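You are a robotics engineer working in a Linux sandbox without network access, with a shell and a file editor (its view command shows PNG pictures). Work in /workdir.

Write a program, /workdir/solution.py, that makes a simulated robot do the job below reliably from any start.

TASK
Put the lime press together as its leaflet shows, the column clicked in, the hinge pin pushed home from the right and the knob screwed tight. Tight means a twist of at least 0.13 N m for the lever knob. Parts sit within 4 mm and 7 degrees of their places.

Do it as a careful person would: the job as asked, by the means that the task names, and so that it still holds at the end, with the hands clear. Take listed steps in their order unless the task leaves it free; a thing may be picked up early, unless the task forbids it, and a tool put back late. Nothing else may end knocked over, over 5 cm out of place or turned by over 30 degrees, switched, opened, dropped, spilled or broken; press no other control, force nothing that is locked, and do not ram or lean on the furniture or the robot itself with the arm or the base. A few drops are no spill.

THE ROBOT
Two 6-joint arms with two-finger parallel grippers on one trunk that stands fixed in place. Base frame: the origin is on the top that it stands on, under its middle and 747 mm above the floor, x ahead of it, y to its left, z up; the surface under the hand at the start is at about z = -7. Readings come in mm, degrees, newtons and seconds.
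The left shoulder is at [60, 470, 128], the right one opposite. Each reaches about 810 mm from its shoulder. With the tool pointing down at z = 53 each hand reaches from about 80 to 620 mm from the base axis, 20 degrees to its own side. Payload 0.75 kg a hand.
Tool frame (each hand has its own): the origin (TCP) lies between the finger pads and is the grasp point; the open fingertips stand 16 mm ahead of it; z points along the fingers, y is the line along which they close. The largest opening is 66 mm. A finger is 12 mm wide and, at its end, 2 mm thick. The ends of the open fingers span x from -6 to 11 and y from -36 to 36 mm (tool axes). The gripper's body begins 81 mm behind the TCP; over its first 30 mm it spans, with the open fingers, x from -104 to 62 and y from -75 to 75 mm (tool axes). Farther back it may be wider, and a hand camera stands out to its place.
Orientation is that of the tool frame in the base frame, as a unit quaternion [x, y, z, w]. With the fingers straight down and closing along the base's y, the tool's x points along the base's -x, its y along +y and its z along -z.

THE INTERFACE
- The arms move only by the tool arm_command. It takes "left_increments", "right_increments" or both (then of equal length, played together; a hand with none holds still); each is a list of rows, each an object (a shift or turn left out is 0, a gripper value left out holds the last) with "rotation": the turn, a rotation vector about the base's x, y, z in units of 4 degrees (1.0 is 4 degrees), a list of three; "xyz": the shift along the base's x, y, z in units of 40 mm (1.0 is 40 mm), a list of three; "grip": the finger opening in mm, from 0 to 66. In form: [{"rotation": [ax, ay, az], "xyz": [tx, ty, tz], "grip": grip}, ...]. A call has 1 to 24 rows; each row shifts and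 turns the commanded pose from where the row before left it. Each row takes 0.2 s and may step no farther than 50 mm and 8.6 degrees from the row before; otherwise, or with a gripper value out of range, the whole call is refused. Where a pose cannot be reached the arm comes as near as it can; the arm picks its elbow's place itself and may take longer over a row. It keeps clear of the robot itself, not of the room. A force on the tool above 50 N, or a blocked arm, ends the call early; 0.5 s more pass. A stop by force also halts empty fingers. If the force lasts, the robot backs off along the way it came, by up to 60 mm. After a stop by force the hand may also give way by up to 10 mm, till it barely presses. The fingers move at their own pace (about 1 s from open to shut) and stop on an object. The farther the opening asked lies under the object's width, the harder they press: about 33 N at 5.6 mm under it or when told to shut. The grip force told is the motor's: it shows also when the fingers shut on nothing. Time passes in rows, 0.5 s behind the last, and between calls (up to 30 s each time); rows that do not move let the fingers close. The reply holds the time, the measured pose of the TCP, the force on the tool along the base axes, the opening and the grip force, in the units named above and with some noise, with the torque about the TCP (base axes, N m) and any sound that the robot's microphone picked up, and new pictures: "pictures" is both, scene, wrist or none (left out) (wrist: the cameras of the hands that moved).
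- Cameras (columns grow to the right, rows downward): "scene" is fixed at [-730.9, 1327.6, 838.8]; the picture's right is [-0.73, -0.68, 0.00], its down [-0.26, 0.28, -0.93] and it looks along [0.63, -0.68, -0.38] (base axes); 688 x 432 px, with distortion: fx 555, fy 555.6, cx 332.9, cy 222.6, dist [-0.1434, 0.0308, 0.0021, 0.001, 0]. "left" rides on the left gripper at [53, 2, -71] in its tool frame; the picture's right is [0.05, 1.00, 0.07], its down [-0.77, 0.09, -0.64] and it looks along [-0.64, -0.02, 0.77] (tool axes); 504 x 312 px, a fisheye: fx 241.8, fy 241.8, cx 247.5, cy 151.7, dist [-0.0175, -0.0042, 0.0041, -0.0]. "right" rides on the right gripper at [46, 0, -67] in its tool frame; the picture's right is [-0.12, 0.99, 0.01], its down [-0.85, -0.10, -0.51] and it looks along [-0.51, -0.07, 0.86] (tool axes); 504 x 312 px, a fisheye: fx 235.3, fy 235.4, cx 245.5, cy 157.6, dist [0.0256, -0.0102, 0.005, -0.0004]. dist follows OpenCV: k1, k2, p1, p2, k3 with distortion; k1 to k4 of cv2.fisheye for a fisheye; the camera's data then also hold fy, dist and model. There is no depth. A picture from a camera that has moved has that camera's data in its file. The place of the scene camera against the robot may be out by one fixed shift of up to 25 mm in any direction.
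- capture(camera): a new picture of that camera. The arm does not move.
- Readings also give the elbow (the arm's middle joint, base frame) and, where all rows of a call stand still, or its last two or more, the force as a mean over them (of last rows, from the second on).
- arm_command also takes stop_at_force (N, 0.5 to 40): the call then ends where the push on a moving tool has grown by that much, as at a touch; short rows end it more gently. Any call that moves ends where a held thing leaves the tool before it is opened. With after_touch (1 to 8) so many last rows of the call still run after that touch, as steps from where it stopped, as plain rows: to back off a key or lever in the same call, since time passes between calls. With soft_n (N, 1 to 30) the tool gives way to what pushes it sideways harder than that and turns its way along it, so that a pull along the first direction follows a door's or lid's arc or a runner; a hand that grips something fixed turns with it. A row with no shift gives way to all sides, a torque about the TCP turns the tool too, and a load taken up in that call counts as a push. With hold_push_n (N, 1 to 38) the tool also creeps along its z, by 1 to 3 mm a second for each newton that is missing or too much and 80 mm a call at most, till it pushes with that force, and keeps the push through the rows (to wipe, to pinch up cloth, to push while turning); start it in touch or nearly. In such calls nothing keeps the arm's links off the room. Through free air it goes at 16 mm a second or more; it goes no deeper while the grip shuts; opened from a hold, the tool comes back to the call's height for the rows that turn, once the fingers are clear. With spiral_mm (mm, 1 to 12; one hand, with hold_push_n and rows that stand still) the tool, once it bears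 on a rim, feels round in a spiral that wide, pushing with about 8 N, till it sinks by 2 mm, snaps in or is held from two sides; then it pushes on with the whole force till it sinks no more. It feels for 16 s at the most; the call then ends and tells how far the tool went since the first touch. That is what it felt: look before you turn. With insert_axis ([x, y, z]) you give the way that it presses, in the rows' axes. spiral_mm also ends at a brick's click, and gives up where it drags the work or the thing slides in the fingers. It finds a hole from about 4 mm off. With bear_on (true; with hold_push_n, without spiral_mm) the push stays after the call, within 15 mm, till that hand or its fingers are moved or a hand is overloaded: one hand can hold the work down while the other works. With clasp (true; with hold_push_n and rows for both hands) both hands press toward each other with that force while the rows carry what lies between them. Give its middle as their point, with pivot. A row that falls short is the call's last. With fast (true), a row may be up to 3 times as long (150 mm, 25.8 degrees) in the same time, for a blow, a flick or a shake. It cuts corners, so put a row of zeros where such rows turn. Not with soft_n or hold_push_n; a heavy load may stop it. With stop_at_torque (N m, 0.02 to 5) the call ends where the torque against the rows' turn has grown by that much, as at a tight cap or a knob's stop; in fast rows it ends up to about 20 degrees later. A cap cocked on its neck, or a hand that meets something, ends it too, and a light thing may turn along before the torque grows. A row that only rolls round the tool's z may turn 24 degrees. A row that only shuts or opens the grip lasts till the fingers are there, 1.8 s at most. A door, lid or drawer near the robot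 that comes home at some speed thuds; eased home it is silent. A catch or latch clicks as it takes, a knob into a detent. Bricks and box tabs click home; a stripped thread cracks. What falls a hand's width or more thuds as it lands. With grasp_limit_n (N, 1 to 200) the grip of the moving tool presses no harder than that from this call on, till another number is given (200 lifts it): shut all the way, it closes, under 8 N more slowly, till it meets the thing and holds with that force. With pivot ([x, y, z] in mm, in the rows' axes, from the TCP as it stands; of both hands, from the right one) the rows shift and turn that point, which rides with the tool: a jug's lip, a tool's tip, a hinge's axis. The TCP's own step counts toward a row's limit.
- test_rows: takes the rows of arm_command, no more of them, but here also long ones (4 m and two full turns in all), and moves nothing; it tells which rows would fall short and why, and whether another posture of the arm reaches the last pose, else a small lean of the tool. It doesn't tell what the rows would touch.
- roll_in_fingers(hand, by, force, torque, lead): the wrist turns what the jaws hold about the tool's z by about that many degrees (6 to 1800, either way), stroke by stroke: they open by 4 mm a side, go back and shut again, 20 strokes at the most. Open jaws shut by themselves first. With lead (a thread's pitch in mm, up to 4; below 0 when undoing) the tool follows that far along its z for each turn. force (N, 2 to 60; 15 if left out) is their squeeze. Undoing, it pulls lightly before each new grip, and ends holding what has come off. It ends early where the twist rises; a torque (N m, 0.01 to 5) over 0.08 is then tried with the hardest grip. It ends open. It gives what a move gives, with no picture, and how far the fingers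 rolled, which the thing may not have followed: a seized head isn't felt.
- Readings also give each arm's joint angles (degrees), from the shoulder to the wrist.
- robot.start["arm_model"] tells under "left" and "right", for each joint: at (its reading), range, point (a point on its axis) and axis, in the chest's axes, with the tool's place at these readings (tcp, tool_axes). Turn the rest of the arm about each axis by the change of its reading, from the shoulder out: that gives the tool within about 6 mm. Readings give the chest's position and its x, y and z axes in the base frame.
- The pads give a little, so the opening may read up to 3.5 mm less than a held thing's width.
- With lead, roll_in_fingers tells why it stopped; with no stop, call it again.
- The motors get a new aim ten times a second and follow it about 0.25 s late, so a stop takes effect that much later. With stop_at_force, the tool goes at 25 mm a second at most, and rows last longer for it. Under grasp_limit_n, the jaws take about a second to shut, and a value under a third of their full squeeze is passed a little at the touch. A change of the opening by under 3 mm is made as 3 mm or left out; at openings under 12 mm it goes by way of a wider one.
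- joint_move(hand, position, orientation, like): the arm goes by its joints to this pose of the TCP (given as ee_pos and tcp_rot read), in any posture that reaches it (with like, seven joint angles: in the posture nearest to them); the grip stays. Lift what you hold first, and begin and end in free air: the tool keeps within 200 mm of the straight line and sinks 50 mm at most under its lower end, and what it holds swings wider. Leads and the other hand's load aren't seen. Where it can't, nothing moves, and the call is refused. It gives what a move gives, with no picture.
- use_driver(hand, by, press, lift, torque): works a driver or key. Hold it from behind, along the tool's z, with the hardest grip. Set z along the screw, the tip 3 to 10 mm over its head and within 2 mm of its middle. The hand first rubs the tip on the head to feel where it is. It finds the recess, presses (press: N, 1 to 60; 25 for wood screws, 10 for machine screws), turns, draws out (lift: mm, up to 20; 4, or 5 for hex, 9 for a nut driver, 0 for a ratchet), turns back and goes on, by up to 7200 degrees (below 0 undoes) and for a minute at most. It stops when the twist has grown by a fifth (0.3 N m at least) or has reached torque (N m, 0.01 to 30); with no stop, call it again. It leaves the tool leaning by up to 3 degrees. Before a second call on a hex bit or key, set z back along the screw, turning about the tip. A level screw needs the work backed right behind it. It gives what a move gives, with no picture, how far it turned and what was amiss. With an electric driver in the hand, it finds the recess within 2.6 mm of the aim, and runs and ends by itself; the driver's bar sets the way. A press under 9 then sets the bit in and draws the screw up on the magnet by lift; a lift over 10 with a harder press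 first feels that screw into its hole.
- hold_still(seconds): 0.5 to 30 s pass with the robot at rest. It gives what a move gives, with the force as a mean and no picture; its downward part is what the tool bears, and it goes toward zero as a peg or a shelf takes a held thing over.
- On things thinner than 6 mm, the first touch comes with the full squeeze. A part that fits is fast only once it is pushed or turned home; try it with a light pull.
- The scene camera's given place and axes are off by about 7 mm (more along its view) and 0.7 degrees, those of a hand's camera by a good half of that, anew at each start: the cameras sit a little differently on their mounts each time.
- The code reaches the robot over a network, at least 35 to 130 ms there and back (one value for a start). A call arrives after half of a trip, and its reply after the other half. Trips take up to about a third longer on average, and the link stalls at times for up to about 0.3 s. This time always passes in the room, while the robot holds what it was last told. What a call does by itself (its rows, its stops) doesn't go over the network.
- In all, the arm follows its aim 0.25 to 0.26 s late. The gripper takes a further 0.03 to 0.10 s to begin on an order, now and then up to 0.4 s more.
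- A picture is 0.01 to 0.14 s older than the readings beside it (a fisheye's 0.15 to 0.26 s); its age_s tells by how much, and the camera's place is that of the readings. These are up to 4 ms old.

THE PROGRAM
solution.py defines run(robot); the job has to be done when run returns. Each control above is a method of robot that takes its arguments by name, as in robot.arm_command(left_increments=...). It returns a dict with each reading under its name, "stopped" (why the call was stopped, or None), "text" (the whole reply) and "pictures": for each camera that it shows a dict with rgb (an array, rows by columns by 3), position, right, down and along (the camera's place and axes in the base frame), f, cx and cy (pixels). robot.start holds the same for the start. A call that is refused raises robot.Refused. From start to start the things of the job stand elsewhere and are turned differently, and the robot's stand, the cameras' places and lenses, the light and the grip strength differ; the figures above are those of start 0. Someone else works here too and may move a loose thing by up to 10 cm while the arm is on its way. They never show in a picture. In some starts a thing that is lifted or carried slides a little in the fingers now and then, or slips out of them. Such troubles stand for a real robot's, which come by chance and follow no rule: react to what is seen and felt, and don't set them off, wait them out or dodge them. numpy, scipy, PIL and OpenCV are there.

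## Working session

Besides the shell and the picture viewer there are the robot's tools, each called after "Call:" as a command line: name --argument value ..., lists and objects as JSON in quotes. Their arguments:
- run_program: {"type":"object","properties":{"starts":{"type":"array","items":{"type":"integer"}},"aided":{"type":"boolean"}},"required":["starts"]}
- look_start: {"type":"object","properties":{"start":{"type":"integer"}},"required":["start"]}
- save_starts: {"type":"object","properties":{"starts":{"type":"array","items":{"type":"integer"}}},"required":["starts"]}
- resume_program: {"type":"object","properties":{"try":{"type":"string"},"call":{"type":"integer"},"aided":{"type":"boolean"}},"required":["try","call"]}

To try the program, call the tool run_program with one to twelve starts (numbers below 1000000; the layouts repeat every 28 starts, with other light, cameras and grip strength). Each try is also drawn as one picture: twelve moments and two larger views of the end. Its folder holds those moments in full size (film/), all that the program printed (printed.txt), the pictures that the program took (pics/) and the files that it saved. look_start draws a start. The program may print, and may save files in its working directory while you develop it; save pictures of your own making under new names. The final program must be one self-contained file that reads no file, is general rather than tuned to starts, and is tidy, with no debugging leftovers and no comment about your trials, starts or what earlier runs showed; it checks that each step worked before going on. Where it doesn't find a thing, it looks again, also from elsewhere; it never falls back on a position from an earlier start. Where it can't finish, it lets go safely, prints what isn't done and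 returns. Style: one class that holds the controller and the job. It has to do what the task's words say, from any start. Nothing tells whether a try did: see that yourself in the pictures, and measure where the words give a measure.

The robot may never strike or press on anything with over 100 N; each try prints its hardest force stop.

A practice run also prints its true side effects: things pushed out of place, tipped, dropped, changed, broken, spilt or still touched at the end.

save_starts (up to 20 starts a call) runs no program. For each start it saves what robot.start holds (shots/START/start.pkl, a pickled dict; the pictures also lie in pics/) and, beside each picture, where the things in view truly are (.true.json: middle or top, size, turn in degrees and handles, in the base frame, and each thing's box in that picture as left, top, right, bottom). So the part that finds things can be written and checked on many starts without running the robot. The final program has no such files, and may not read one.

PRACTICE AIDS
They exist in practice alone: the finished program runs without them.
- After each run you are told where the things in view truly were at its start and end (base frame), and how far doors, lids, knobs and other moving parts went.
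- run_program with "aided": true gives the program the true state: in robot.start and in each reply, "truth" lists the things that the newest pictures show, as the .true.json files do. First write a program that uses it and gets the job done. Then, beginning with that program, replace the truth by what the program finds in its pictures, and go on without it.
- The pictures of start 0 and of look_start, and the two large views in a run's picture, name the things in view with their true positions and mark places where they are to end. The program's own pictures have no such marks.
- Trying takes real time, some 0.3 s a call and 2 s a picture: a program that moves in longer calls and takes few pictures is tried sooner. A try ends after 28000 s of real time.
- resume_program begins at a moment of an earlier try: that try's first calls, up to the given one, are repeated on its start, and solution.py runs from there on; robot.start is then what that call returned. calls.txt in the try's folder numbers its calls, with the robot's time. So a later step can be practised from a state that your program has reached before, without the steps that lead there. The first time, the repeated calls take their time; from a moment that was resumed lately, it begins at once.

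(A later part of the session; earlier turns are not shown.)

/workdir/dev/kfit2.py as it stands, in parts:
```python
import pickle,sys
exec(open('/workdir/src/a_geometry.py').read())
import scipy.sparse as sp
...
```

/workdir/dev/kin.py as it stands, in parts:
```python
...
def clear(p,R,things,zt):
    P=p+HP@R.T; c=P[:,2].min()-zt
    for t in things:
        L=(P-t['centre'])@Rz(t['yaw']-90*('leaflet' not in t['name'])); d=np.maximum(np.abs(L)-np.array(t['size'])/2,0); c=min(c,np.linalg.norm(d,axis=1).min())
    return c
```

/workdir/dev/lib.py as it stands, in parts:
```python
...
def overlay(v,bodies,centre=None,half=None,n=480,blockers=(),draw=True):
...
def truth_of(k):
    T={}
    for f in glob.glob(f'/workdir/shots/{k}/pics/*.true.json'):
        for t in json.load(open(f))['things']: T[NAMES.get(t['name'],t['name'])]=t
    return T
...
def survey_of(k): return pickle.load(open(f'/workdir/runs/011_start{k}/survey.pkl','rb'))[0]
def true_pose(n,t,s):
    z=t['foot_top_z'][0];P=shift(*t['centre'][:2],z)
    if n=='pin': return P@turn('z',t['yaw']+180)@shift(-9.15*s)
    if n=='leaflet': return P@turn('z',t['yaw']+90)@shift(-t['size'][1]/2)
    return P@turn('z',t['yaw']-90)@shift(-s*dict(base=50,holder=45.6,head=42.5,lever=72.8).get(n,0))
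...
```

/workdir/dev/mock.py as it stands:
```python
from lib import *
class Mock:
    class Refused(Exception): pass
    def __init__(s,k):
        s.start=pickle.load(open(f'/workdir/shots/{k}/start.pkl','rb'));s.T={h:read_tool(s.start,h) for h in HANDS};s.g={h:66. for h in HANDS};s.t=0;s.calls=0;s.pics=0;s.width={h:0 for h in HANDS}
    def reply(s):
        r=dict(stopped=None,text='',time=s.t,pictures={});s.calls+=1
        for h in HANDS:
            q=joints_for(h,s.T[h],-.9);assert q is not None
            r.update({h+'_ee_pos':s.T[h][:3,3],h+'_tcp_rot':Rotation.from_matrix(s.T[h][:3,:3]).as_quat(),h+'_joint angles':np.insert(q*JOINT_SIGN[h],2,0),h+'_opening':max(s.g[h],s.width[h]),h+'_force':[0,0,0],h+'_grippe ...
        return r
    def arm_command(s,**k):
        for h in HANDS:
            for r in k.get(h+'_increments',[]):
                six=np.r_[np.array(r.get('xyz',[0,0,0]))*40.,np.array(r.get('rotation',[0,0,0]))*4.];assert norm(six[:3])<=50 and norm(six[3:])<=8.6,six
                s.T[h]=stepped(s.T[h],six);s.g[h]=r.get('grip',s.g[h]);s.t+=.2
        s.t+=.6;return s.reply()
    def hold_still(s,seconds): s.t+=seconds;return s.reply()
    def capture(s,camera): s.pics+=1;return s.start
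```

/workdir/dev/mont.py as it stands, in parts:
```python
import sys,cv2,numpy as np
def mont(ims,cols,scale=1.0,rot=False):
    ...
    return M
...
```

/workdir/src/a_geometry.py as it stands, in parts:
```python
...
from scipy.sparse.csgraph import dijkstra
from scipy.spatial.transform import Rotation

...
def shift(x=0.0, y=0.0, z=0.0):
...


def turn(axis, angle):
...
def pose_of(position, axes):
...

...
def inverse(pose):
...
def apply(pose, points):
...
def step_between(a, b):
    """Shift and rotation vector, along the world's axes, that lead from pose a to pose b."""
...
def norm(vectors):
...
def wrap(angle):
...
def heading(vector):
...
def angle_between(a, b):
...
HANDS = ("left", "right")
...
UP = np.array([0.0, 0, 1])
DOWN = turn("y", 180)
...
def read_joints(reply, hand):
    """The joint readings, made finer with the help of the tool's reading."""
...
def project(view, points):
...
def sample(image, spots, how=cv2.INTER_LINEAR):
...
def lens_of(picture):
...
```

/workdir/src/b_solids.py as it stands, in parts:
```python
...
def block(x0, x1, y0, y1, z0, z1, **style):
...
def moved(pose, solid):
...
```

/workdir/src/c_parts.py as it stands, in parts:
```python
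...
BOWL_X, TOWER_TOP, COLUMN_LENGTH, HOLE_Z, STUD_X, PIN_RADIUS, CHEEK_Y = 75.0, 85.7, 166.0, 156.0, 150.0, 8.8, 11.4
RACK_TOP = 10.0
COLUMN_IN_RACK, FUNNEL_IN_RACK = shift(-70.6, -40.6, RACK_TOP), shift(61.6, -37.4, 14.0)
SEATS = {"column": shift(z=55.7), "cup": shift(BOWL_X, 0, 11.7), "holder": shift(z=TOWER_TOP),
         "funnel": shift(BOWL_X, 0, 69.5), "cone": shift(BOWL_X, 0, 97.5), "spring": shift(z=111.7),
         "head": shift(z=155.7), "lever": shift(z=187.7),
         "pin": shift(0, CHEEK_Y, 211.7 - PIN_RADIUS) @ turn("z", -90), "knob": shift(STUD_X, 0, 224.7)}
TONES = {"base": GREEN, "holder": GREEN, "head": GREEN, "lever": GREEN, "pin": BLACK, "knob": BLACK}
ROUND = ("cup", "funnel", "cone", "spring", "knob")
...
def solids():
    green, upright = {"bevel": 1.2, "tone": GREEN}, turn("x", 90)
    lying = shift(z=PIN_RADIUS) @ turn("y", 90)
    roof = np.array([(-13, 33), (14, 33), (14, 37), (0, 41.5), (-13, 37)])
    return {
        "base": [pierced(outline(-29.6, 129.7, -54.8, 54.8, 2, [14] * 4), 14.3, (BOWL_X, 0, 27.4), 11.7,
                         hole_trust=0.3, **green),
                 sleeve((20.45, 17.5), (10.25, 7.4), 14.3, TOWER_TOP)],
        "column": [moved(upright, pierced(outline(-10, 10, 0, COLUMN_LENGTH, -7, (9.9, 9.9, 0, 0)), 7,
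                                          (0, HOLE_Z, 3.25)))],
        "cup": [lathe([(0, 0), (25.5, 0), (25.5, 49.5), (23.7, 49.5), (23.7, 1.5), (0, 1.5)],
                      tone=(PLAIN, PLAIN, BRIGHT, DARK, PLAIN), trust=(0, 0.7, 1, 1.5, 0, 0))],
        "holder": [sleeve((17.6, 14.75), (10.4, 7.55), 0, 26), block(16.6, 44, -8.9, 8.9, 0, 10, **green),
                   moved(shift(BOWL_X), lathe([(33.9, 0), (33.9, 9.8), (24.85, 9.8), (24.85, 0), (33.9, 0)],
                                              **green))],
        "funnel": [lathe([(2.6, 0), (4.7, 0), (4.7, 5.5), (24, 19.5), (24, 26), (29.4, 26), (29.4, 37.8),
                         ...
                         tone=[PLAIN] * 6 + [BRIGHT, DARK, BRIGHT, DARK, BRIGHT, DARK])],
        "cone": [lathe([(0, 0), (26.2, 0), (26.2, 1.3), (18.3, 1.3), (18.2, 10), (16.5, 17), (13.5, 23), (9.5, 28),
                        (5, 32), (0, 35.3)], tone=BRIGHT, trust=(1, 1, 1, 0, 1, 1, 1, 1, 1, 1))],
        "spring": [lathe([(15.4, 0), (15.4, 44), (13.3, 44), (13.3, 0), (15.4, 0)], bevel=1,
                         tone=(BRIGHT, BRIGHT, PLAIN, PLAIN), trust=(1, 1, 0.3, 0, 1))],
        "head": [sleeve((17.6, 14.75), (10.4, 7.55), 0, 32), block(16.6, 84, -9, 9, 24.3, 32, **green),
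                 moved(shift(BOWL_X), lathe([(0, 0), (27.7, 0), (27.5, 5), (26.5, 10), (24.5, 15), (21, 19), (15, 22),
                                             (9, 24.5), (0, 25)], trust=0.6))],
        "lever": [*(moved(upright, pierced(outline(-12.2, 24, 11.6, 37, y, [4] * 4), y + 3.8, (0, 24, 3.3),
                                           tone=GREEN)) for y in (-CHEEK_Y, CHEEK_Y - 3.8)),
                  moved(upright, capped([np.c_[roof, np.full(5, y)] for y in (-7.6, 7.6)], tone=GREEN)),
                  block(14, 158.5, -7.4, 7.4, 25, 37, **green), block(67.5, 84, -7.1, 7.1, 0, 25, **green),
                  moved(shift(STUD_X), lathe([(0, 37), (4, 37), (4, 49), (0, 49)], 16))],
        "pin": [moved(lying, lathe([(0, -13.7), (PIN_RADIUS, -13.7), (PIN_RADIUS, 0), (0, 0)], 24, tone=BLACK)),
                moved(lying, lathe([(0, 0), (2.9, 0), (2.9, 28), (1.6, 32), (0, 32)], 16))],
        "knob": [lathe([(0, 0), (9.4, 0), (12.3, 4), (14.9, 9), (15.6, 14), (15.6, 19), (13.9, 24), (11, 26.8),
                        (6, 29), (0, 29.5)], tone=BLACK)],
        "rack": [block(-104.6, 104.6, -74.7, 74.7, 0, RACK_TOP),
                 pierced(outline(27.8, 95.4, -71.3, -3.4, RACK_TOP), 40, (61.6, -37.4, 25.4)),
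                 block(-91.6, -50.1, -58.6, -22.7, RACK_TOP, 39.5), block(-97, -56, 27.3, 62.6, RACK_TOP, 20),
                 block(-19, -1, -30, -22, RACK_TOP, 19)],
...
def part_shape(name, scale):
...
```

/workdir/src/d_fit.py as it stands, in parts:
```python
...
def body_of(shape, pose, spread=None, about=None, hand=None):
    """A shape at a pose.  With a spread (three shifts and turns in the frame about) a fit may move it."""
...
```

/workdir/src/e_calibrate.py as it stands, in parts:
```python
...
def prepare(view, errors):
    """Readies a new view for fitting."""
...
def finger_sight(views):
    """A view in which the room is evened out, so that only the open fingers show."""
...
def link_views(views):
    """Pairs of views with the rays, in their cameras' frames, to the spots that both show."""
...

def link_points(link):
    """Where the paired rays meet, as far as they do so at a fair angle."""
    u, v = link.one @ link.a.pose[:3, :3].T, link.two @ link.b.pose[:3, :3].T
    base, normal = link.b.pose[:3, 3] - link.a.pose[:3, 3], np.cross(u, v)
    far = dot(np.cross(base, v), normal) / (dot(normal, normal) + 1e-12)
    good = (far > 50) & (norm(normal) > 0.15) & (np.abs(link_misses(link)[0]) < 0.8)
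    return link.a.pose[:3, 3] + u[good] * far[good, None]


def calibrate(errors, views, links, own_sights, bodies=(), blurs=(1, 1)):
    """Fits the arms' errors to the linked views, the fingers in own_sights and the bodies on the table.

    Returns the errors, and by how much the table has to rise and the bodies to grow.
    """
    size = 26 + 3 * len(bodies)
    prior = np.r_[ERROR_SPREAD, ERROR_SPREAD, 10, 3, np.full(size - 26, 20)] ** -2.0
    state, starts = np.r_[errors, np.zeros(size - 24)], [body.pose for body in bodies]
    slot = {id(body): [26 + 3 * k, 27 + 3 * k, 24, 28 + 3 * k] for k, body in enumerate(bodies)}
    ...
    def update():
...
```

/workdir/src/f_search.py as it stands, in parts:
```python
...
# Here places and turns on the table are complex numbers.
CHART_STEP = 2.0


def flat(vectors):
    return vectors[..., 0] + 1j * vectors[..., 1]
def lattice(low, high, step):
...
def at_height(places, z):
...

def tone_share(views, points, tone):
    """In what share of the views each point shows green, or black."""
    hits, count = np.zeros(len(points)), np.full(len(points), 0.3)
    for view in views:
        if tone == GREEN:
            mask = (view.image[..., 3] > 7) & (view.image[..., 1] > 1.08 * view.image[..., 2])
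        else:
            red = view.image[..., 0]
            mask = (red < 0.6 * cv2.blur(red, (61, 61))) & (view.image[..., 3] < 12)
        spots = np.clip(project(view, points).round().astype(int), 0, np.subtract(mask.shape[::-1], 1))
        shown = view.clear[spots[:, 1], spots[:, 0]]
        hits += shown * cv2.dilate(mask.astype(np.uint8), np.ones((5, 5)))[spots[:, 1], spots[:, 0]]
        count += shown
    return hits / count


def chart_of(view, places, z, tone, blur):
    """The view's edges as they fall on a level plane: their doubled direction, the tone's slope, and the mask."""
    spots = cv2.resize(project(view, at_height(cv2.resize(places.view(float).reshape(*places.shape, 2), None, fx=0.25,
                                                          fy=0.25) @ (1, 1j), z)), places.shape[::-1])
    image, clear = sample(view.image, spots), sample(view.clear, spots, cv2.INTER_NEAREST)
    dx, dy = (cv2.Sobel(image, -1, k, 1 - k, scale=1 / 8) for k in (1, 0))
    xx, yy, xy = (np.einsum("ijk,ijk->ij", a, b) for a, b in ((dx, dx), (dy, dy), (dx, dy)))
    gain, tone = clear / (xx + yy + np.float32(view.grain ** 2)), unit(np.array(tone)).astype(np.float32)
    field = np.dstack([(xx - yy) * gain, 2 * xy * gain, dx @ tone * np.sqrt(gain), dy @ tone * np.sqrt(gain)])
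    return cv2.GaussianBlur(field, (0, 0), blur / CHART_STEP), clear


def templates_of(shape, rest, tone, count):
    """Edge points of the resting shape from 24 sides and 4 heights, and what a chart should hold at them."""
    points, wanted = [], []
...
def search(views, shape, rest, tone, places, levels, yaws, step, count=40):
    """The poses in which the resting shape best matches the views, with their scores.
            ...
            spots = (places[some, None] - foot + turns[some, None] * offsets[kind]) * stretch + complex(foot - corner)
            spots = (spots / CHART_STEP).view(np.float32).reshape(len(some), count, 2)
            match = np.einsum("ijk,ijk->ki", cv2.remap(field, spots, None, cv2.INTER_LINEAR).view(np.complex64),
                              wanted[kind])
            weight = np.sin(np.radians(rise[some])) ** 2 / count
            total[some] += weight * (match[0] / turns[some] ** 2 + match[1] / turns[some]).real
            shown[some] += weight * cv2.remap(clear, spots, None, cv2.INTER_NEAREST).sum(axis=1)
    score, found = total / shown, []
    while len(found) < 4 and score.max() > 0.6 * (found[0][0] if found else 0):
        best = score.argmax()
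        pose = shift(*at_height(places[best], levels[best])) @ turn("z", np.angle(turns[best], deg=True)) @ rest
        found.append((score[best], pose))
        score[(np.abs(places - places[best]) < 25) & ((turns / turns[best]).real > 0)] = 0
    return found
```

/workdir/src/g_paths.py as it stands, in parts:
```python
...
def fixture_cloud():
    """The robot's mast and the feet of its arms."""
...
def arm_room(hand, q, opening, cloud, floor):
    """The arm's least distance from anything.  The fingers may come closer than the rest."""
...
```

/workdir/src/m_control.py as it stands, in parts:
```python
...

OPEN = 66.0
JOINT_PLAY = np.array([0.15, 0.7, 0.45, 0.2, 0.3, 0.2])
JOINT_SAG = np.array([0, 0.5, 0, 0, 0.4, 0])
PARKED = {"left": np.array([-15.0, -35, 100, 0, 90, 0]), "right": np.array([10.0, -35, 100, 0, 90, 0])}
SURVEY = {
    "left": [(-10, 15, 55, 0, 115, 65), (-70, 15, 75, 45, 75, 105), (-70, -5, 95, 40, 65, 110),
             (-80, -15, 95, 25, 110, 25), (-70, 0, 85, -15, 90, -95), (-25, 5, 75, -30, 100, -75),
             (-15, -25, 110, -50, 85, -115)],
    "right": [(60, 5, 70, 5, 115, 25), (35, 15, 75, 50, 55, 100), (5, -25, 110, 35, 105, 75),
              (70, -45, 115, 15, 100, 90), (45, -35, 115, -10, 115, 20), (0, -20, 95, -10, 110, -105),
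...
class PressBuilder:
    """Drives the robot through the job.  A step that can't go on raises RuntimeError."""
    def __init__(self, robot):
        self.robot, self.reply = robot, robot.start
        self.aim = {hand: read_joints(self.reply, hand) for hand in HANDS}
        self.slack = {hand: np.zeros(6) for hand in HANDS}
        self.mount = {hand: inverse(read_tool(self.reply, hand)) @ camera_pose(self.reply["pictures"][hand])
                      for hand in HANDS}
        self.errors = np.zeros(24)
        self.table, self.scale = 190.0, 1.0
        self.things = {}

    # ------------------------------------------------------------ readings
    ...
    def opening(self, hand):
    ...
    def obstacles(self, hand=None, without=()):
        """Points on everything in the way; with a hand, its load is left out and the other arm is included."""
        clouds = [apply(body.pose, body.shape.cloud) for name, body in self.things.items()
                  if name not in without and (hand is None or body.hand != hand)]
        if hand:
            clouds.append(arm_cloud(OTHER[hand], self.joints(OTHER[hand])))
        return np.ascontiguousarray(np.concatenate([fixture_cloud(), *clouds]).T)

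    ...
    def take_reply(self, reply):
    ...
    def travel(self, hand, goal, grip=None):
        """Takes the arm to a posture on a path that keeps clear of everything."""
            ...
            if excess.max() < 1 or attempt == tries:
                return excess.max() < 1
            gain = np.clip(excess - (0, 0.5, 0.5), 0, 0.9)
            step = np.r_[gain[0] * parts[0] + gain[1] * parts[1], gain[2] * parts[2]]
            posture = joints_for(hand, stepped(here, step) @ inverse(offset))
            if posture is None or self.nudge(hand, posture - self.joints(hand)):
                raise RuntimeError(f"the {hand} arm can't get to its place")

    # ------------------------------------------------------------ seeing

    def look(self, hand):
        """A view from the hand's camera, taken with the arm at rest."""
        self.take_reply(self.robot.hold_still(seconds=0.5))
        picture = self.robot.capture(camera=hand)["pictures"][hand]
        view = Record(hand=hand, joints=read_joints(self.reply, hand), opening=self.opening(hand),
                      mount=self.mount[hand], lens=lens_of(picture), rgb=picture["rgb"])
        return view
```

View /tmp/a.png

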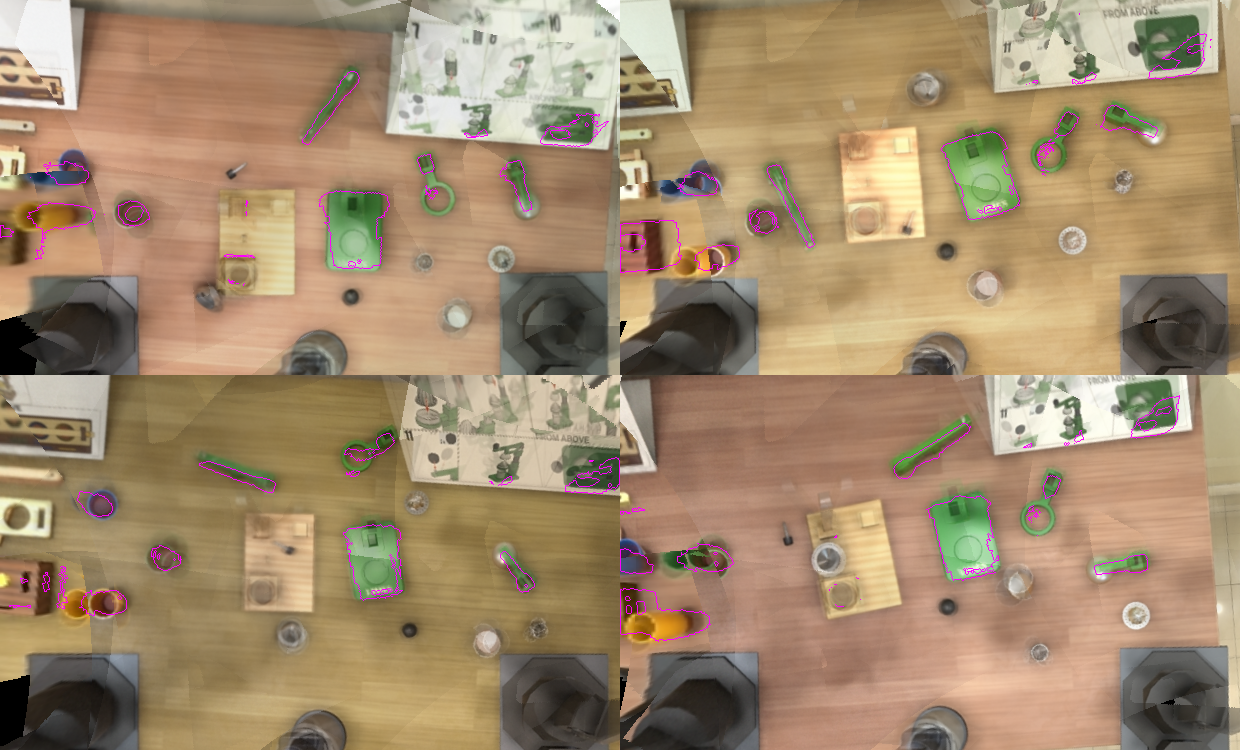

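```bash
cd /workdir && rm dev/v26.pkl && python3 - <<'E'
import re
def sub(f,a,b,n=1):
    s=open(f).read();assert a in s,(f,a);open(f,'w').write(s.replace(a,b,n))
sub('src/a_geometry.py','from scipy.spatial.transform','from scipy.spatial import ConvexHull\nfrom scipy.spatial.transform')
s=open('src/e_calibrate.py').read();i=s.index('def link_points');j=s.index('def calibrate');open('src/e_calibrate.py','w').write(s[:i]+s[j:])
sub('src/c_parts.py','''        "lever": [*(moved(upright''','''        "lever": [block(67.5, 84, -7.1, 7.1, 0, 25, **green), block(14, 158.5, -7.4, 7.4, 25, 37, **green),
                  *(moved(upright''')
sub('src/c_parts.py','''                  block(14, 158.5, -7.4, 7.4, 25, 37, **green), block(67.5, 84, -7.1, 7.1, 0, 25, **green),
''','')
open('src/c_parts.py','a').write('''

def symmetries(name, scale, step=15):
    """The turns that leave a part as it is."""
    if name == "pin":
        axis = shift(z=scale * PIN_RADIUS)
        return [axis @ turn("x", angle) @ inverse(axis) for angle in range(0, 360, step)]
    turns = [turn("z", angle) for angle in range(0, 360, step if name in ROUND else 180 if name == "column" else 360)]
    if name == "spring":
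        turns += [shift(z=part_shape(name, scale).high[2]) @ DOWN @ spin for spin in turns]
    return turns


@functools.cache
def resting_poses(name, scale):
    """The ways in which a part can lie with its core over the origin, the upright one first."""
    shape = part_shape(name, scale)
    volumes = np.linalg.det(shape.faces)
    corners = shape.faces.reshape(-1, 3) - volumes @ shape.faces.sum(axis=1) / (4 * volumes.sum())
    hull, downs = ConvexHull(corners), [-UP]
    turns = np.array(symmetries(name, scale))[:, :3, :3]
    for k in np.argsort(-hull.equations[:, 3]):
        down = hull.equations[k, :3]
        bears = np.linalg.lstsq(corners[hull.simplices[k]].T, down, rcond=None)[0].min() > -1e-6
        if bears and angle_between((turns @ down)[:, None], np.array(downs)).min() > 30:
            downs.append(down)
    rests = []
    for down in downs:
        tipped = pose_of((0, 0, 0), Rotation.align_vectors([-UP], [down])[0].as_matrix())
        rests.append(shift(*-apply(tipped, shape.core)[:2], -apply(tipped, shape.faces)[..., 2].min()) @ tipped)
    return [shift(*-shape.core[:2]), *rests[1:]]
''')
E
cd dev && python3 - <<'E'
from lib import *
for n in SEATS:
    t=time.time();print(n,[(-r[2,:3]).round(2).tolist() for r in resting_poses(n,1.)],round(time.time()-t,2))
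for k in range(28):
    T=truth_of(k);s=T['base']['size'][1]/160;p=true_pose('base',T['base'],s);print(k,p[:2,3].round(),round(heading(p[:2,0])),end=' | ')
E
```

```text
column [[-0.0, -0.0, -1.0], [-0.0, 1.0, -0.0], [-1.0, -0.0, -0.0], [0.0, -0.0, 1.0]] 0.16
cup [[-0.0, -0.0, -1.0], [1.0, 0.1, -0.0], [0.0, -0.0, 1.0]] 0.02
holder [[-0.0, -0.0, -1.0], [0.17, -0.0, 0.98], [-0.21, -0.98, -0.0], [-0.21, 0.98, -0.0], [-1.0, -0.0, -0.0]] 0.02
funnel [[-0.0, -0.0, -1.0], [0.0, -0.0, 1.0], [0.45, 0.55, -0.7]] 0.04
cone [[-0.0, -0.0, -1.0], [0.86, -0.08, 0.5]] 0.03
spring [[-0.0, -0.0, -1.0], [-1.0, -0.1, -0.0]] 0.02
head [[-0.0, -0.0, -1.0], [0.0, -0.0, 1.0], [0.07, -0.75, 0.65], [0.07, 0.75, 0.65], [-1.0, -0.0, -0.0]] 0.03
lever [[-0.0, -0.0, -1.0], [0.03, -1.0, -0.0], [0.03, 1.0, -0.0], [-0.05, -0.0, 1.0], [-1.0, -0.0, -0.05], [1.0, -0.0, -0.0]] 0.05
pin [[-0.0, -0.0, -1.0], [-1.0, -0.0, -0.0], [1.0, -0.0, -0.0]] 0.01
knob [[-0.0, -0.0, -1.0], [-0.01, 0.08, 1.0], [0.77, -0.63, -0.14], [0.69, 0.07, 0.72]] 0.04
0 [297. -78.] -165 | 1 [267.  -2.] -6 | 2 [ 466. -112.] 99 | 3 [305. -75.] 178 | 4 [401. -68.] 168 | 5 [ 397. -309.] 86 | 6 [394. -80.] -175 | 7 [399. -55.] 172 | 8 [380.  -3.] -180 | 9 [ 253. -154.] -15 | 10 [ 400. -105.] -171 | 11 [438. -35.] -169 | 12 [ 432. -117.] 177 | 13 [ 442. -117.] -177 | 14 [372.  -4.] -94 | 15 [324. -69.] 99 | 16 [ 394. -151.] 81 | 17 [413. -53.] -178 | 18 [420. -73.] -162 | 19 [ 462. -104.] 170 | 20 [464. -75.] 175 | 21 [432. -63.] 89 | 22 [444. -45.] -167 | 23 [441. -19.] -179 | 24 [299. -54.] 6 | 25 [364. -93.] 174 | 26 [ 473. -170.] -148 | 27 [413. -38.] 112 | 
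```

```bash
cd /workdir && cat > dev/ed.py <<'E'
def sub(f,a,b,n=1):
    f='/workdir/src/'+f;s=open(f).read();assert a in s,(f,a);assert n!=1 or s.count(a)==1,('many',a);open(f,'w').write(s.replace(a,b))
def between(f,a,b,new):
    f='/workdir/src/'+f;s=open(f).read();i=s.index(a);j=s.index(b,i+1) if b else len(s);open(f,'w').write(s[:i]+new+s[j:])
def redef(f,new):
    """replace the def whose name starts new"""
    import re
    new=new.strip('\n');head=re.search(r'^( *)def (\w+)\(',new,re.M);ind=head.group(1)
    f='/workdir/src/'+f;L=open(f).read().split('\n');i=next(k for k,l in enumerate(L) if l.startswith(head.group(0)))
    j=next((k for k in range(i+1,len(L)) if L[k].strip() and len(L[k])-len(L[k].lstrip())<=len(ind)),len(L))
    while not L[j-1].strip(): j-=1
    open(f,'w').write('\n'.join(L[:i]+new.split('\n')+L[j:]))
E
cd dev && python3 - <<'E'
from ed import *
sub('c_parts.py','''        if bears and angle_between((turns @ down)[:, None], np.array(downs)).min() > 30:''','''        low = hull.equations[k, 3] > -32 * scale
        if bears and low and angle_between((turns @ down)[:, None], np.array(downs)).min() > 30:''')
redef('f_search.py','''
def tone_share(views, points, tone):
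    """In what share of the views each point shows green, black or any vivid colour."""
    hits, count = np.zeros(len(points)), np.full(len(points), 0.3)
    for view in views:
        if tone == GREEN:
            mask = (view.image[..., 3] > 7) & (view.image[..., 1] > 1.08 * view.image[..., 2])
        elif tone == BLACK:
            red = view.image[..., 0]
            mask = (red < 0.6 * np.median(red[view.clear > 0])) | (red < 0.6 * cv2.blur(red, (61, 61)))
            mask &= view.image[..., 3] < 12
        else:
            hue = np.log((view.image[..., 0:3:2] + 20) / (view.image[..., 1:2] + 20))
            wood = np.median(hue[view.clear > 0], axis=0)
            mask = norm(hue - np.clip(hue @ wood / (wood @ wood), 0, 1.3)[..., None] * wood) > 0.2
        spots = np.clip(project(view, points).round().astype(int), 0, np.subtract(mask.shape[::-1], 1))
        shown = view.clear[spots[:, 1], spots[:, 0]]
        hits += shown * cv2.dilate(mask.astype(np.uint8), np.ones((5, 5)))[spots[:, 1], spots[:, 0]]
        count += shown
    return hits / count


def under(body, places, margin):
    """Which places lie under a body, or within the margin of that."""
    rim = cv2.convexHull(apply(body.pose, body.shape.cloud)[:, :2].astype(np.float32))[:, 0] @ (1, 1j)
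    sides = np.roll(rim, -1) - rim
    inside = np.abs(places - rim.mean()) < 2 * body.shape.radius + margin
    inside[inside] = (((places[inside, None] - rim) / sides).imag * np.abs(sides)).min(axis=1, initial=999) > -margin
    return inside
''')
sub('f_search.py','CHART_STEP = 2.0\n','CHART_STEP = 2.0\nWORK_AREA = (-30 - 600j, 720 + 420j)\nVIVID = "vivid"\n')
sub('f_search.py','len(found) < 4','len(found) < 3')
between('m_control.py','    # ------------------------------------------------------------ seeing',None,'')
open('/workdir/src/n_seeing.py','w').write('''    # ------------------------------------------------------------ finding things

    def look(self, hand):
        """A view from the hand's camera, taken with the arm at rest."""
        self.take_reply(self.robot.hold_still(seconds=0.5))
        picture = self.robot.capture(camera=hand)["pictures"][hand]
        return prepare(Record(hand=hand, joints=read_joints(self.reply, hand), opening=self.opening(hand),
                              mount=self.mount[hand], lens=lens_of(picture), rgb=picture["rgb"]), self.errors)

    def survey(self, swing=0.0):
        """Views of the whole table; with a swing of the arms they are taken from other places."""
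        views = []
        for hand in HANDS:
            self.travel(hand, PARKED[hand], OPEN)
        for hand in HANDS:
            for posture in [*(np.array(SURVEY[hand]) + swing * np.eye(6)[0]), PARKED[hand]]:
                if arm_room(hand, posture, OPEN, self.obstacles(hand), self.table) > 20:
                    self.travel(hand, posture)
                    views.append(self.look(hand))
        return views

    def shape(self, name):
        return part_shape(name, 1.0 if name == "leaflet" else self.scale)

    def free_places(self, name, area, step):
        """Places in the area that no other thing takes up, with the levels that a part would lie on there."""
        places = lattice(*area, step).ravel()
        for other, body in self.things.items():
            if other not in (name, "rack") and body.pose[2, 3] < self.table + 60:
                places = places[~under(body, places, 3)]
        if len(self.clutter):
            places = places[KDTree(self.clutter[:, :2]).query(np.c_[places.real, places.imag])[0] > 8]
        if "rack" not in self.things:
            return places, np.full(len(places), self.table)
        low, high = (places[under(self.things["rack"], places, margin) == (margin > 0)] for margin in (-6, 6))
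        return np.r_[low, high], self.table + np.repeat([0, self.scale * RACK_TOP], [len(low), len(high)])

    def rated(self, name, views, found):
        """Bodies fitted to the poses that a search found, the likeliest first."""
        others, bodies = [body for other, body in self.things.items() if other != name], []
        lean = 7 if name in ("pin", "lever", "funnel") else 1
        for score, pose in found:
            body = body_of(self.shape(name), pose, np.array([5, 5, 1.5 + lean / 2, lean, lean, 6]))
            fit(views, [body], others, (6, 3, 1.5) if name == "leaflet" else (2, 1))
            body.merit = body.support + min(score, 0.7)
            bodies.append(body)
        return sorted(bodies, key=lambda body: -body.merit)

    def sightings(self, name, views, area=WORK_AREA, tipped=False):
        """Where in the area a part may stand upright, or lie in any other way."""
        shape, rests, found = self.shape(name), resting_poses(name, self.scale), []
        for rest in rests[1:] if tipped else rests[:1]:
            step = 8 if name == "base" else 6 if tipped and name not in TONES else 4
            places, levels = self.free_places(name, area, step)
            if name in TONES:
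                core = at_height(places, levels + apply(rest, shape.core)[2])
                likely = tone_share(views, core, TONES[name]) > (0.55 if TONES[name] == GREEN else 0.4)
                places, levels = places[likely], levels[likely]
            if name == "column" and not tipped:
                levels[:] = self.table + self.scale * RACK_TOP
            if name == "funnel" and not tipped and "rack" in self.things:
                seat = apply(self.things["rack"].pose, self.scale * FUNNEL_IN_RACK)
                places, levels = np.r_[places, flat(seat)], np.r_[levels, seat[2]]
            upright = abs(rest[2, 2]) > 0.98
            yaws = ([0] if upright and name in ROUND else [0, 45, 90, 135] if upright and name == "column"
                    else np.arange(0, 360, 4 if shape.radius > 60 else 10 if name == "pin" else 20))
            if len(places):
                found += search(views, shape, rest, TONES.get(name, BRIGHT), places, levels, yaws, step)
        return self.rated(name, views, sorted(found, key=lambda item: -item[0])[:4])

    def calibrate_on(self, views):
        """Finds the arms' errors, the table's height and the size of the press, and with them its green parts."""
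        fingers = [finger_sight([view for view in views if view.hand == hand]) for hand in HANDS]
        errors = calibrate(np.zeros(24), [], [], fingers, blurs=(12, 8, 4, 2, 1))[0]
        links = link_views([prepare(view, errors) for view in views])
        self.errors = calibrate(errors, views, links, fingers, blurs=(20, 8, 3, 1.2, 0.7))[0]
        self.table, self.scale, self.things = -4.0, 1.0, {}
        for names, blurs in ((("base",), (5, 2.5, 1.2)), (("holder", "head"), (2, 1, 0.7))):
            for name in names:
                self.things.update({name: body for body in self.sightings(name, views)[:1]})
            self.errors, rise, growth = calibrate(self.errors, views, links, fingers, [*self.things.values()], blurs)
            self.table, self.scale = self.table + rise, self.scale * growth
            for name, body in self.things.items():
                body.shape = self.shape(name)

    def find_surroundings(self, views):
        """Finds the leaflet, the rack round the column, and all coloured things that are no part of the job."""
        places = lattice(380 - 520j, 660 - 140j, 14).ravel()
        found = search(views, self.shape("leaflet"), np.eye(4), BRIGHT, places, np.full(len(places), self.table),
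                       np.arange(-21, 22, 3), 14)
        self.things.update({"leaflet": body for body in self.rated("leaflet", views, found)[:1]})
        for column in self.sightings("column", views)[:1]:
            places = flat(column.pose[:3, 3]) + lattice(-4 - 4j, 5 + 5j, 4).ravel()
            found = search(views, self.shape("rack"), shift(*-self.scale * COLUMN_IN_RACK[:2]), BRIGHT, places,
                           np.full(len(places), self.table), np.arange(0, 360, 1.5), 4)
            for rack in self.rated("rack", views, found)[:1]:
                self.things["rack"] = rack
                poses = [(0.5, shift(*column.pose[:3, 3]) @ turn("z", heading(rack.pose[:2, k]))) for k in (0, 1)]
                self.things["column"] = self.rated("column", views, poses)[0]
        self.things.update({"lever": body for body in self.sightings("lever", views)[:1]})
        places = lattice(WORK_AREA[0], WORK_AREA[1] + 200j, 6)
        vivid = tone_share(views, at_height(places.ravel(), self.table + 30), VIVID).reshape(places.shape) > 0.6
        vivid = ndimage.binary_fill_holes(vivid)
        for body in self.things.values():
            vivid &= ~under(body, places, 15)
        places = places[ndimage.binary_dilation(ndimage.binary_opening(vivid), iterations=1)]
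        self.clutter = np.concatenate([at_height(places, self.table + z) for z in (15, 35, 57)])

    def find_small_parts(self, views):
        """Gives the round parts and the pin the places that suit them best together."""
        names, options = (*ROUND, "pin"), []
        for name in names:
            bodies = self.sightings(name, views)
            if not bodies or bodies[0].support < SURE:
                bodies += self.sightings(name, views, tipped=True)
            options.append([*bodies, None])

        def worth(choice):
            bodies = [body for body in choice if body]
            cores = [apply(body.pose, body.shape.core) for body in bodies]
            return sum(body.merit for body in bodies) * all(norm(a - b) > 20 for a, b in itertools.combinations(cores, 2))

        self.things.update({name: body for name, body in zip(names, max(itertools.product(*options), key=worth)) if body})

''')
sub('a_geometry.py','import ConvexHull','import ConvexHull, KDTree')
sub('c_parts.py','shift(-70.6, -40.6, RACK_TOP), shift(61.6, -37.4, 14.0)','np.array([-70.6, -40.6, RACK_TOP]), np.array([61.6, -37.4, 14.0])')
sub('m_control.py','        self.things = {}\n','        self.things, self.clutter = {}, np.zeros((0, 3))\n')
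sub('m_control.py','[fixture_cloud(), *clouds]','[fixture_cloud(), self.clutter, *clouds]')
sub('m_control.py','OPEN = 66.0\n','OPEN = 66.0\nSURE = 0.38\n')
E
cat > t8.py <<'E'
from lib import *
from mock import Mock
for k in map(int,sys.argv[1:]):
    c=PressBuilder(Mock(k));V=[prepare(v,c.errors) for v in survey_of(k)];T=truth_of(k);t=time.time()
    c.calibrate_on(V);t1=time.time();c.find_surroundings(V);t2=time.time();c.find_small_parts(V);s=c.scale
    off=step_between(true_pose('base',T['base'],s),c.things['base'].pose)[:3];o=f'{k} t{t1-t:.0f}+{t2-t1:.0f}+{time.time()-t2:.0f} cl{len(c.clutter)//3} ymin{c.clutter[:,1].min(initial=999):.0f} '
    for n,b in c.things.items():
        if n in T:
            e=step_between(true_pose(n,T[n],s),b.pose)-np.r_[off,0,0,0];o+=f"{n[:3]} {b.support*100:.0f} e{norm(e[:3]):.0f}"+('' if n in ROUND or abs(wrap(2*e[5]))<4 else f' y{e[5]:.0f}')+(f' tilt{angle_between(b.pose[:3,2],UP):.0f}/{T[n]["tilt"]}' if angle_between(b.pose[:3,2],UP)>3 or T[n]['tilt']>3 else '')+'|'
    print(o,flush=True)
E
export OMP_NUM_THREADS=1 OPENBLAS_NUM_THREADS=1; python3 t8.py 0 1 3 6 9 10 > /tmp/o1 2>&1 & python3 t8.py 13 15 18 19 22 26 > /tmp/o2 2>&1; wait; cat /tmp/o1 /tmp/o2
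```

```text
Traceback (most recent call last):
  File "/workdir/dev/t8.py", line 1, in <module>
    from lib import *
  File "/workdir/dev/lib.py", line 3, in <module>
    for _f in sorted(glob.glob('/workdir/src/*.py')): exec(compile(open(_f).read(),_f,'exec'))
                                                           ~~~~~~~^^^^^^^^^^^^^^^^^^^^^^^^^^^
  File "/workdir/src/n_seeing.py", line 3
    def look(self, hand):
IndentationError: unexpected indent
Traceback (most recent call last):
  File "/workdir/dev/t8.py", line 1, in <module>
    from lib import *
  File "/workdir/dev/lib.py", line 3, in <module>
    for _f in sorted(glob.glob('/workdir/src/*.py')): exec(compile(open(_f).read(),_f,'exec'))
                                                           ~~~~~~~^^^^^^^^^^^^^^^^^^^^^^^^^^^
  File "/workdir/src/n_seeing.py", line 3
    def look(self, hand):
IndentationError: unexpected indent
```

```bash
cd /workdir/dev && python3 - <<'E'
s=open('lib.py').read()
s=s.replace("for _f in sorted(glob.glob('/workdir/src/*.py')): exec(compile(open(_f).read(),_f,'exec'))","""os.environ.setdefault('OPENBLAS_NUM_THREADS','1')
import linecache
_src=''.join(open(_f).read() for _f in sorted(glob.glob('/workdir/src/*.py')));linecache.cache['SRC']=(len(_src),None,_src.splitlines(True),'SRC');exec(compile(_src,'SRC','exec'))""")
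open('lib.py','w').write(s)
E
python3 t8.py 0 1 3 6 9 10 > /tmp/o1 2>&1 & python3 t8.py 13 15 18 19 22 26 > /tmp/o2 2>&1; wait; cat /tmp/o1 /tmp/o2
```

```text
0 t12+7+6 cl658 ymin396 bas 53 e0|hol 67 e2|hea 61 e2|col 65 e2|lev 61 e2|cup 62 e2|fun 48 e1|con 43 e1|spr 54 e2|kno 83 e3|pin 62 e3 y2|
1 t9+6+6 cl874 ymin354 bas 59 e0|hol 71 e1|hea 64 e2|rac 66 e2|col 67 e2|lev 59 e2|cup 63 e1|fun 54 e1|con 58 e2|spr 58 e2|kno 83 e2|pin 68 e1 tilt4/0|
3 t11+7+11 cl736 ymin330 bas 71 e0|hol 68 e1|hea 63 e3|col 65 e3|lev 61 e3|cup 52 e3|fun 46 e105 tilt178/48|con 53 e3|spr 49 e2|kno 84 e1|pin 69 e4 tilt7/0|
6 t9+7+7 cl992 ymin372 bas 73 e0|hol 70 e2|hea 66 e3|rac 66 e2|col 63 e3|lev 57 e2|cup 61 e2|fun 52 e3|con 51 e4|spr 49 e4|kno 84 e1|pin 60 e4 tilt9/15|
9 t11+8+7 cl880 ymin-252 bas 57 e0|hol 70 e2|hea 64 e2|col 69 e2|lev 54 e1|cup 57 e2|fun 51 e2|con 56 e2|spr 42 e2|kno 82 e1|pin 63 e2|
10 t11+8+6 cl740 ymin264 bas 41 e0|hol 69 e2|hea 61 e2|rac 67 e3|col 63 e3|lev 54 e4|cup 63 e5|fun 56 e5 tilt3/0|con 40 e2|spr 60 e5|kno 82 e2|pin 66 e3 tilt9/0|
13 t12+7+6 cl599 ymin-246 bas 58 e0|hol 67 e1|hea 63 e0|col 63 e1|lev 57 e2|cup 52 e5|fun 47 e1|con 55 e5|spr 50 e3|kno 83 e2|pin 68 e4 tilt9/11|
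15 t9+6+6 cl379 ymin390 bas 42 e0|hol 70 e1|hea 67 e1|rac 65 e1|col 68 e1|lev 59 e1|cup 62 e3|fun 55 e3|con 55 e2|spr 62 e3|kno 84 e2|pin 72 e3 tilt4/0|
18 t11+8+6 cl836 ymin318 bas 54 e0|hol 70 e1|hea 64 e2|rac 67 e3|col 68 e3|lev 58 e5|cup 64 e3|fun 57 e2|con 61 e3|spr 52 e3|kno 84 e3|pin 67 e2 y2|
19 t12+8+7 cl655 ymin-588 bas 41 e0|hol 70 e3|hea 62 e4|col 68 e4|lev 55 e5|cup 61 e5|fun 53 e5|con 54 e5|spr 53 e4|kno 84 e4|pin 64 e4 tilt5/0|
22 t11+8+7 cl851 ymin408 bas 70 e0|hol 71 e2|hea 65 e4|rac 67 e4|col 68 e4|lev 58 e1 tilt8/8|cup 61 e2|fun 51 e4|con 58 e5|spr 55 e4|kno 84 e2|pin 62 e5|
26 t12+7+7 cl371 ymin282 bas 64 e0|hol 68 e2|hea 64 e1|col 70 e2|lev 59 e1|cup 65 e2|fun 50 e1|con 60 e3|spr 52 e3|kno 84 e1|pin 67 e1 tilt9/0|
```

```bash
cd /workdir/dev && python3 - <<'E'
from ed import *
redef('n_seeing.py','''
    def free_places(self, name, area, step):
        """Places in the area that no other thing takes up, with the levels that a part would lie on there."""
        places, cloud = lattice(*area, step).ravel(), self.obstacles(without=[name]).T
        floors = [(places, self.table)]
        for other, height in (("rack", RACK_TOP), ("base", PLATE_TOP)):
            if other in self.things and other != name:
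                floors.append((places[under(self.things[other], places, 4)], self.table + self.scale * height))
        free = []
        for places, level in floors:
            taken = KDTree(cloud[np.abs(cloud[:, 2] - level - 30) < 25, :2])
            free.append(places[taken.query(np.c_[places.real, places.imag], distance_upper_bound=9)[0] > 8])
        return np.concatenate(free), np.repeat([level for _, level in floors], [len(places) for places in free])
''')
sub('c_parts.py','RACK_TOP = 10.0','PLATE_TOP, RACK_TOP = 14.3, 10.0')
sub('c_parts.py','[14] * 4), 14.3,','[14] * 4), PLATE_TOP,')
sub('c_parts.py','7.4), 14.3, TOWER','7.4), PLATE_TOP, TOWER')
E
cat > t9.py <<'E'
from lib import *
from mock import Mock
k=3
c=PressBuilder(Mock(k));V=[prepare(v,c.errors) for v in survey_of(k)];T=truth_of(k)
c.calibrate_on(V);c.find_surroundings(V);print(T['funnel'])
for tipped in (False,True):
    B=c.sightings('funnel',V,tipped=tipped)
    for b in B: print(tipped,apply(b.pose,b.shape.middle),b.pose[:3,2],round(b.support,2),round(b.merit,2))
p=np.array(T['funnel']['centre']);W=sorted([v for v in V if sample(v.clear,project(v,p)[None,None],0)[0,0]],key=lambda v:norm(v.pose[:3,3]-p))[:5]
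cv2.imwrite('/tmp/a.png',mont([overlay(v,B[:1],p,60,240,draw=d) for d in(0,1) for v in W],len(W)))
E
python3 t9.py
```

```text
{'name': 'press funnel', 'centre': [135.0, 213.0, 11.0], 'size': [59.0, 59.0, 38.0], 'yaw': -63.0, 'tilt': 48, 'foot_top_z': [-29.0, 50.0]}
False [170.86 168.35  20.98] [ 0.01 -0.21  0.98] 0.32 0.82
True [ 320.21 -238.11    9.55] [-0.03 -0.04 -1.  ] 0.51 1.0
True [172.   161.37  36.12] [-0.03 -0.01 -1.  ] 0.46 0.83
True [163.33 166.04  20.19] [0.65 0.   0.76] 0.28 0.66
True [ 401.08 -489.11   13.85] [ 0.7  -0.02  0.72] 0.28 0.59
```

View /tmp/a.png

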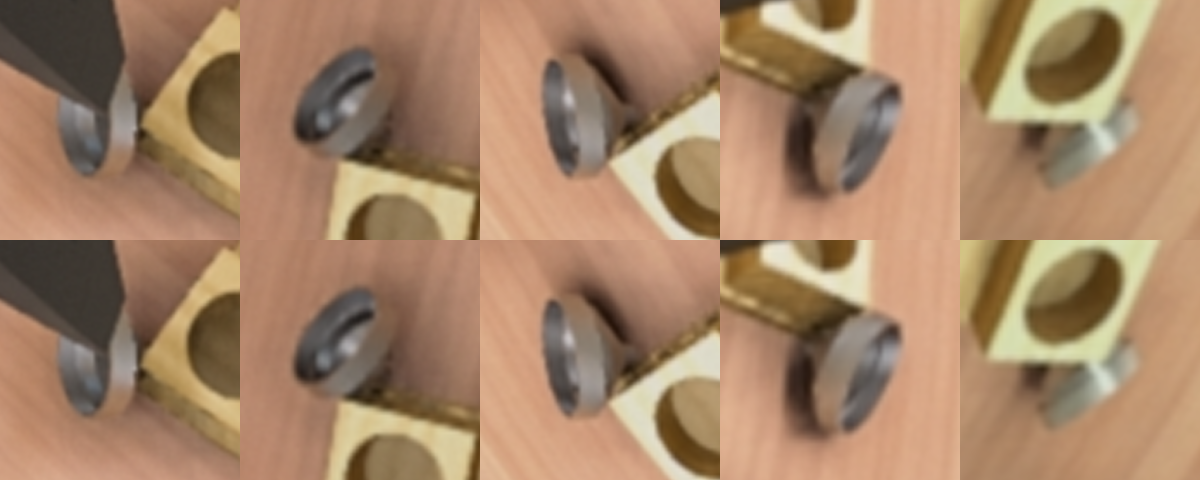

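```bash
cd /workdir/dev && python3 - <<'E'
from ed import *
redef('n_seeing.py','''
    def free_places(self, name, area, step):
        """Places in the area that no other thing takes up, with the levels that a part would lie on there."""
        places = lattice(*area, step).ravel()
        spots = [at_height(places, self.table)]
        for other, height in (("rack", RACK_TOP), ("base", PLATE_TOP)):
            if other in self.things and other != name:
                spots.append(at_height(places[under(self.things[other], places, 4)], self.table + self.scale * height))
        spots = np.concatenate(spots)
        spots = spots[KDTree(self.clutter[:, :2]).query(spots[:, :2], distance_upper_bound=9)[0] > 8]
        for other, body in self.things.items():
            for corners in body.shape.cells.corners if other != name else ():
                local = apply(inverse(body.pose), spots + 6 * UP)
                spots = spots[((local < corners.min(axis=0)) | (local > corners.max(axis=0))).any(axis=1)]
        return flat(spots), spots[:, 2]
''')
E
cat >> t9.py <<'E'
for tone in (BRIGHT,PLAIN):
  for step,dy in((6,20),(4,10)):
    P,L=c.free_places('funnel',(80+160j,190+270j),step);F=search(V,c.shape('funnel'),resting_poses('funnel',c.scale)[2],tone,P,L,np.arange(0,360,dy),step)
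    b=c.rated('funnel',V,F[:1])[0];print(tone,step,round(F[0][0],2),apply(b.pose,b.shape.middle),b.pose[:3,2],round(b.support,2))
cv2.imwrite('/tmp/a.png',mont([overlay(v,[b],p,60,240) for v in W],len(W)))
E
python3 t9.py
```

```text
{'name': 'press funnel', 'centre': [135.0, 213.0, 11.0], 'size': [59.0, 59.0, 38.0], 'yaw': -63.0, 'tilt': 48, 'foot_top_z': [-29.0, 50.0]}
False [171.81 165.54  23.19] [ 0.01 -0.12  0.99] 0.27 0.75
False [  83.23 -280.21   17.96] [0.02 0.2  0.98] 0.24 0.53
True [ 196.65 -363.32    6.65] [ 0.26 -0.04 -0.97] 0.48 0.74
True [ 401.19 -482.89   14.28] [ 0.7  -0.02  0.72] 0.28 0.61
True [  75.4  -271.31   12.93] [ 0.49 -0.38  0.78] 0.26 0.54
True [ 397.75 -512.17   14.71] [0.67 0.   0.74] 0.24 0.5
(0.1, 0.45, 0.8, 0.35) 6 0.23 [134.85 215.02  11.38] [-0.56  0.49  0.67] 0.47
(0.1, 0.45, 0.8, 0.35) 4 0.28 [134.92 215.02  11.48] [-0.56  0.49  0.67] 0.47
(0, 0, 0, 0) 6 0.24 [134.85 215.02  11.38] [-0.56  0.49  0.67] 0.47
(0, 0, 0, 0) 4 0.3 [134.92 215.02  11.48] [-0.56  0.49  0.67] 0.47
```

View /tmp/a.png

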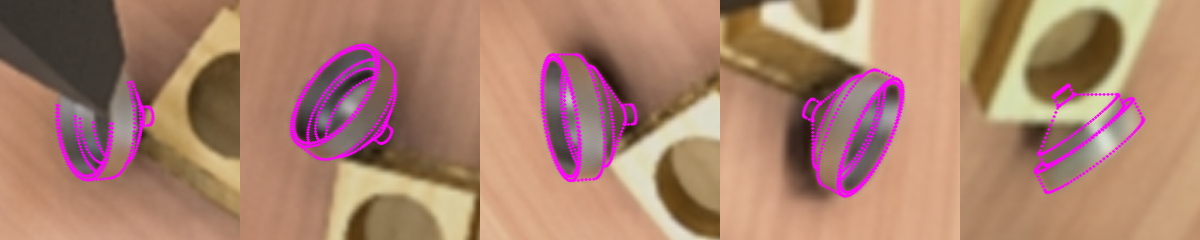

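```bash
cd /workdir/dev && python3 - <<'E'
from ed import *
redef('n_seeing.py','''
    def find_small_parts(self, views, names):
        """Gives these parts the places that suit them best together; one that stands nowhere may lie tipped."""

        def worth(choice):
            cores = [apply(body.pose, body.shape.core) for body in choice if body]
            apart = all(norm(a - b) > 20 for a, b in itertools.combinations(cores, 2))
            return apart * sum(body.merit for body in choice if body)

        for name in names:
            self.things.pop(name, None)
        for tipped in (False, True):
            missing = [name for name in names if name not in self.things]
            options = [[body for body in self.sightings(name, views, tipped=tipped) if body.support > SURE] + [None]
                       for name in missing]
            best = max(itertools.product(*options), key=worth)
            self.things.update({name: body for name, body in zip(missing, best) if body})
''')
sub('n_seeing.py','key=lambda item: -item[0])[:4])','key=lambda item: -item[0])[:6])')
sub('n_seeing.py','step = 8 if name == "base" else 6 if tipped and name not in TONES else 4','step = 8 if name == "base" else 5 if tipped and name not in TONES else 4')
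sub('m_control.py','SURE = 0.38','SURE = 0.35')
E
sed -i 's/c.find_small_parts(V)/c.find_small_parts(V,(*ROUND,"pin"))/' t8.py
python3 t8.py 3 9 > /tmp/o1 2>&1 & python3 t8.py 10 22 > /tmp/o2 2>&1; wait; cat /tmp/o1 /tmp/o2
```

```text
3 t15+10+15 cl736 ymin330 bas 71 e0|hol 68 e1|hea 63 e3|col 65 e3|lev 61 e3|cup 52 e3|con 53 e3|spr 49 e2|kno 84 e1|pin 69 e4 tilt7/0|fun 47 e29 tilt48/48|
9 t15+11+9 cl880 ymin-252 bas 57 e0|hol 70 e2|hea 64 e2|col 69 e2|lev 54 e1|cup 57 e2|fun 51 e2|con 56 e2|spr 42 e2|kno 82 e1|pin 50 e274 y22|
10 t16+10+7 cl740 ymin264 bas 41 e0|hol 69 e2|hea 61 e2|rac 67 e3|col 63 e3|lev 54 e4|cup 63 e5|fun 56 e5 tilt3/0|con 40 e2|spr 60 e5|kno 82 e2|pin 66 e3 tilt9/0|
22 t15+10+7 cl851 ymin408 bas 70 e0|hol 71 e2|hea 65 e4|rac 67 e4|col 68 e4|lev 58 e1 tilt8/8|cup 61 e2|fun 51 e4|con 58 e5|spr 55 e4|kno 84 e2|pin 62 e5|
```

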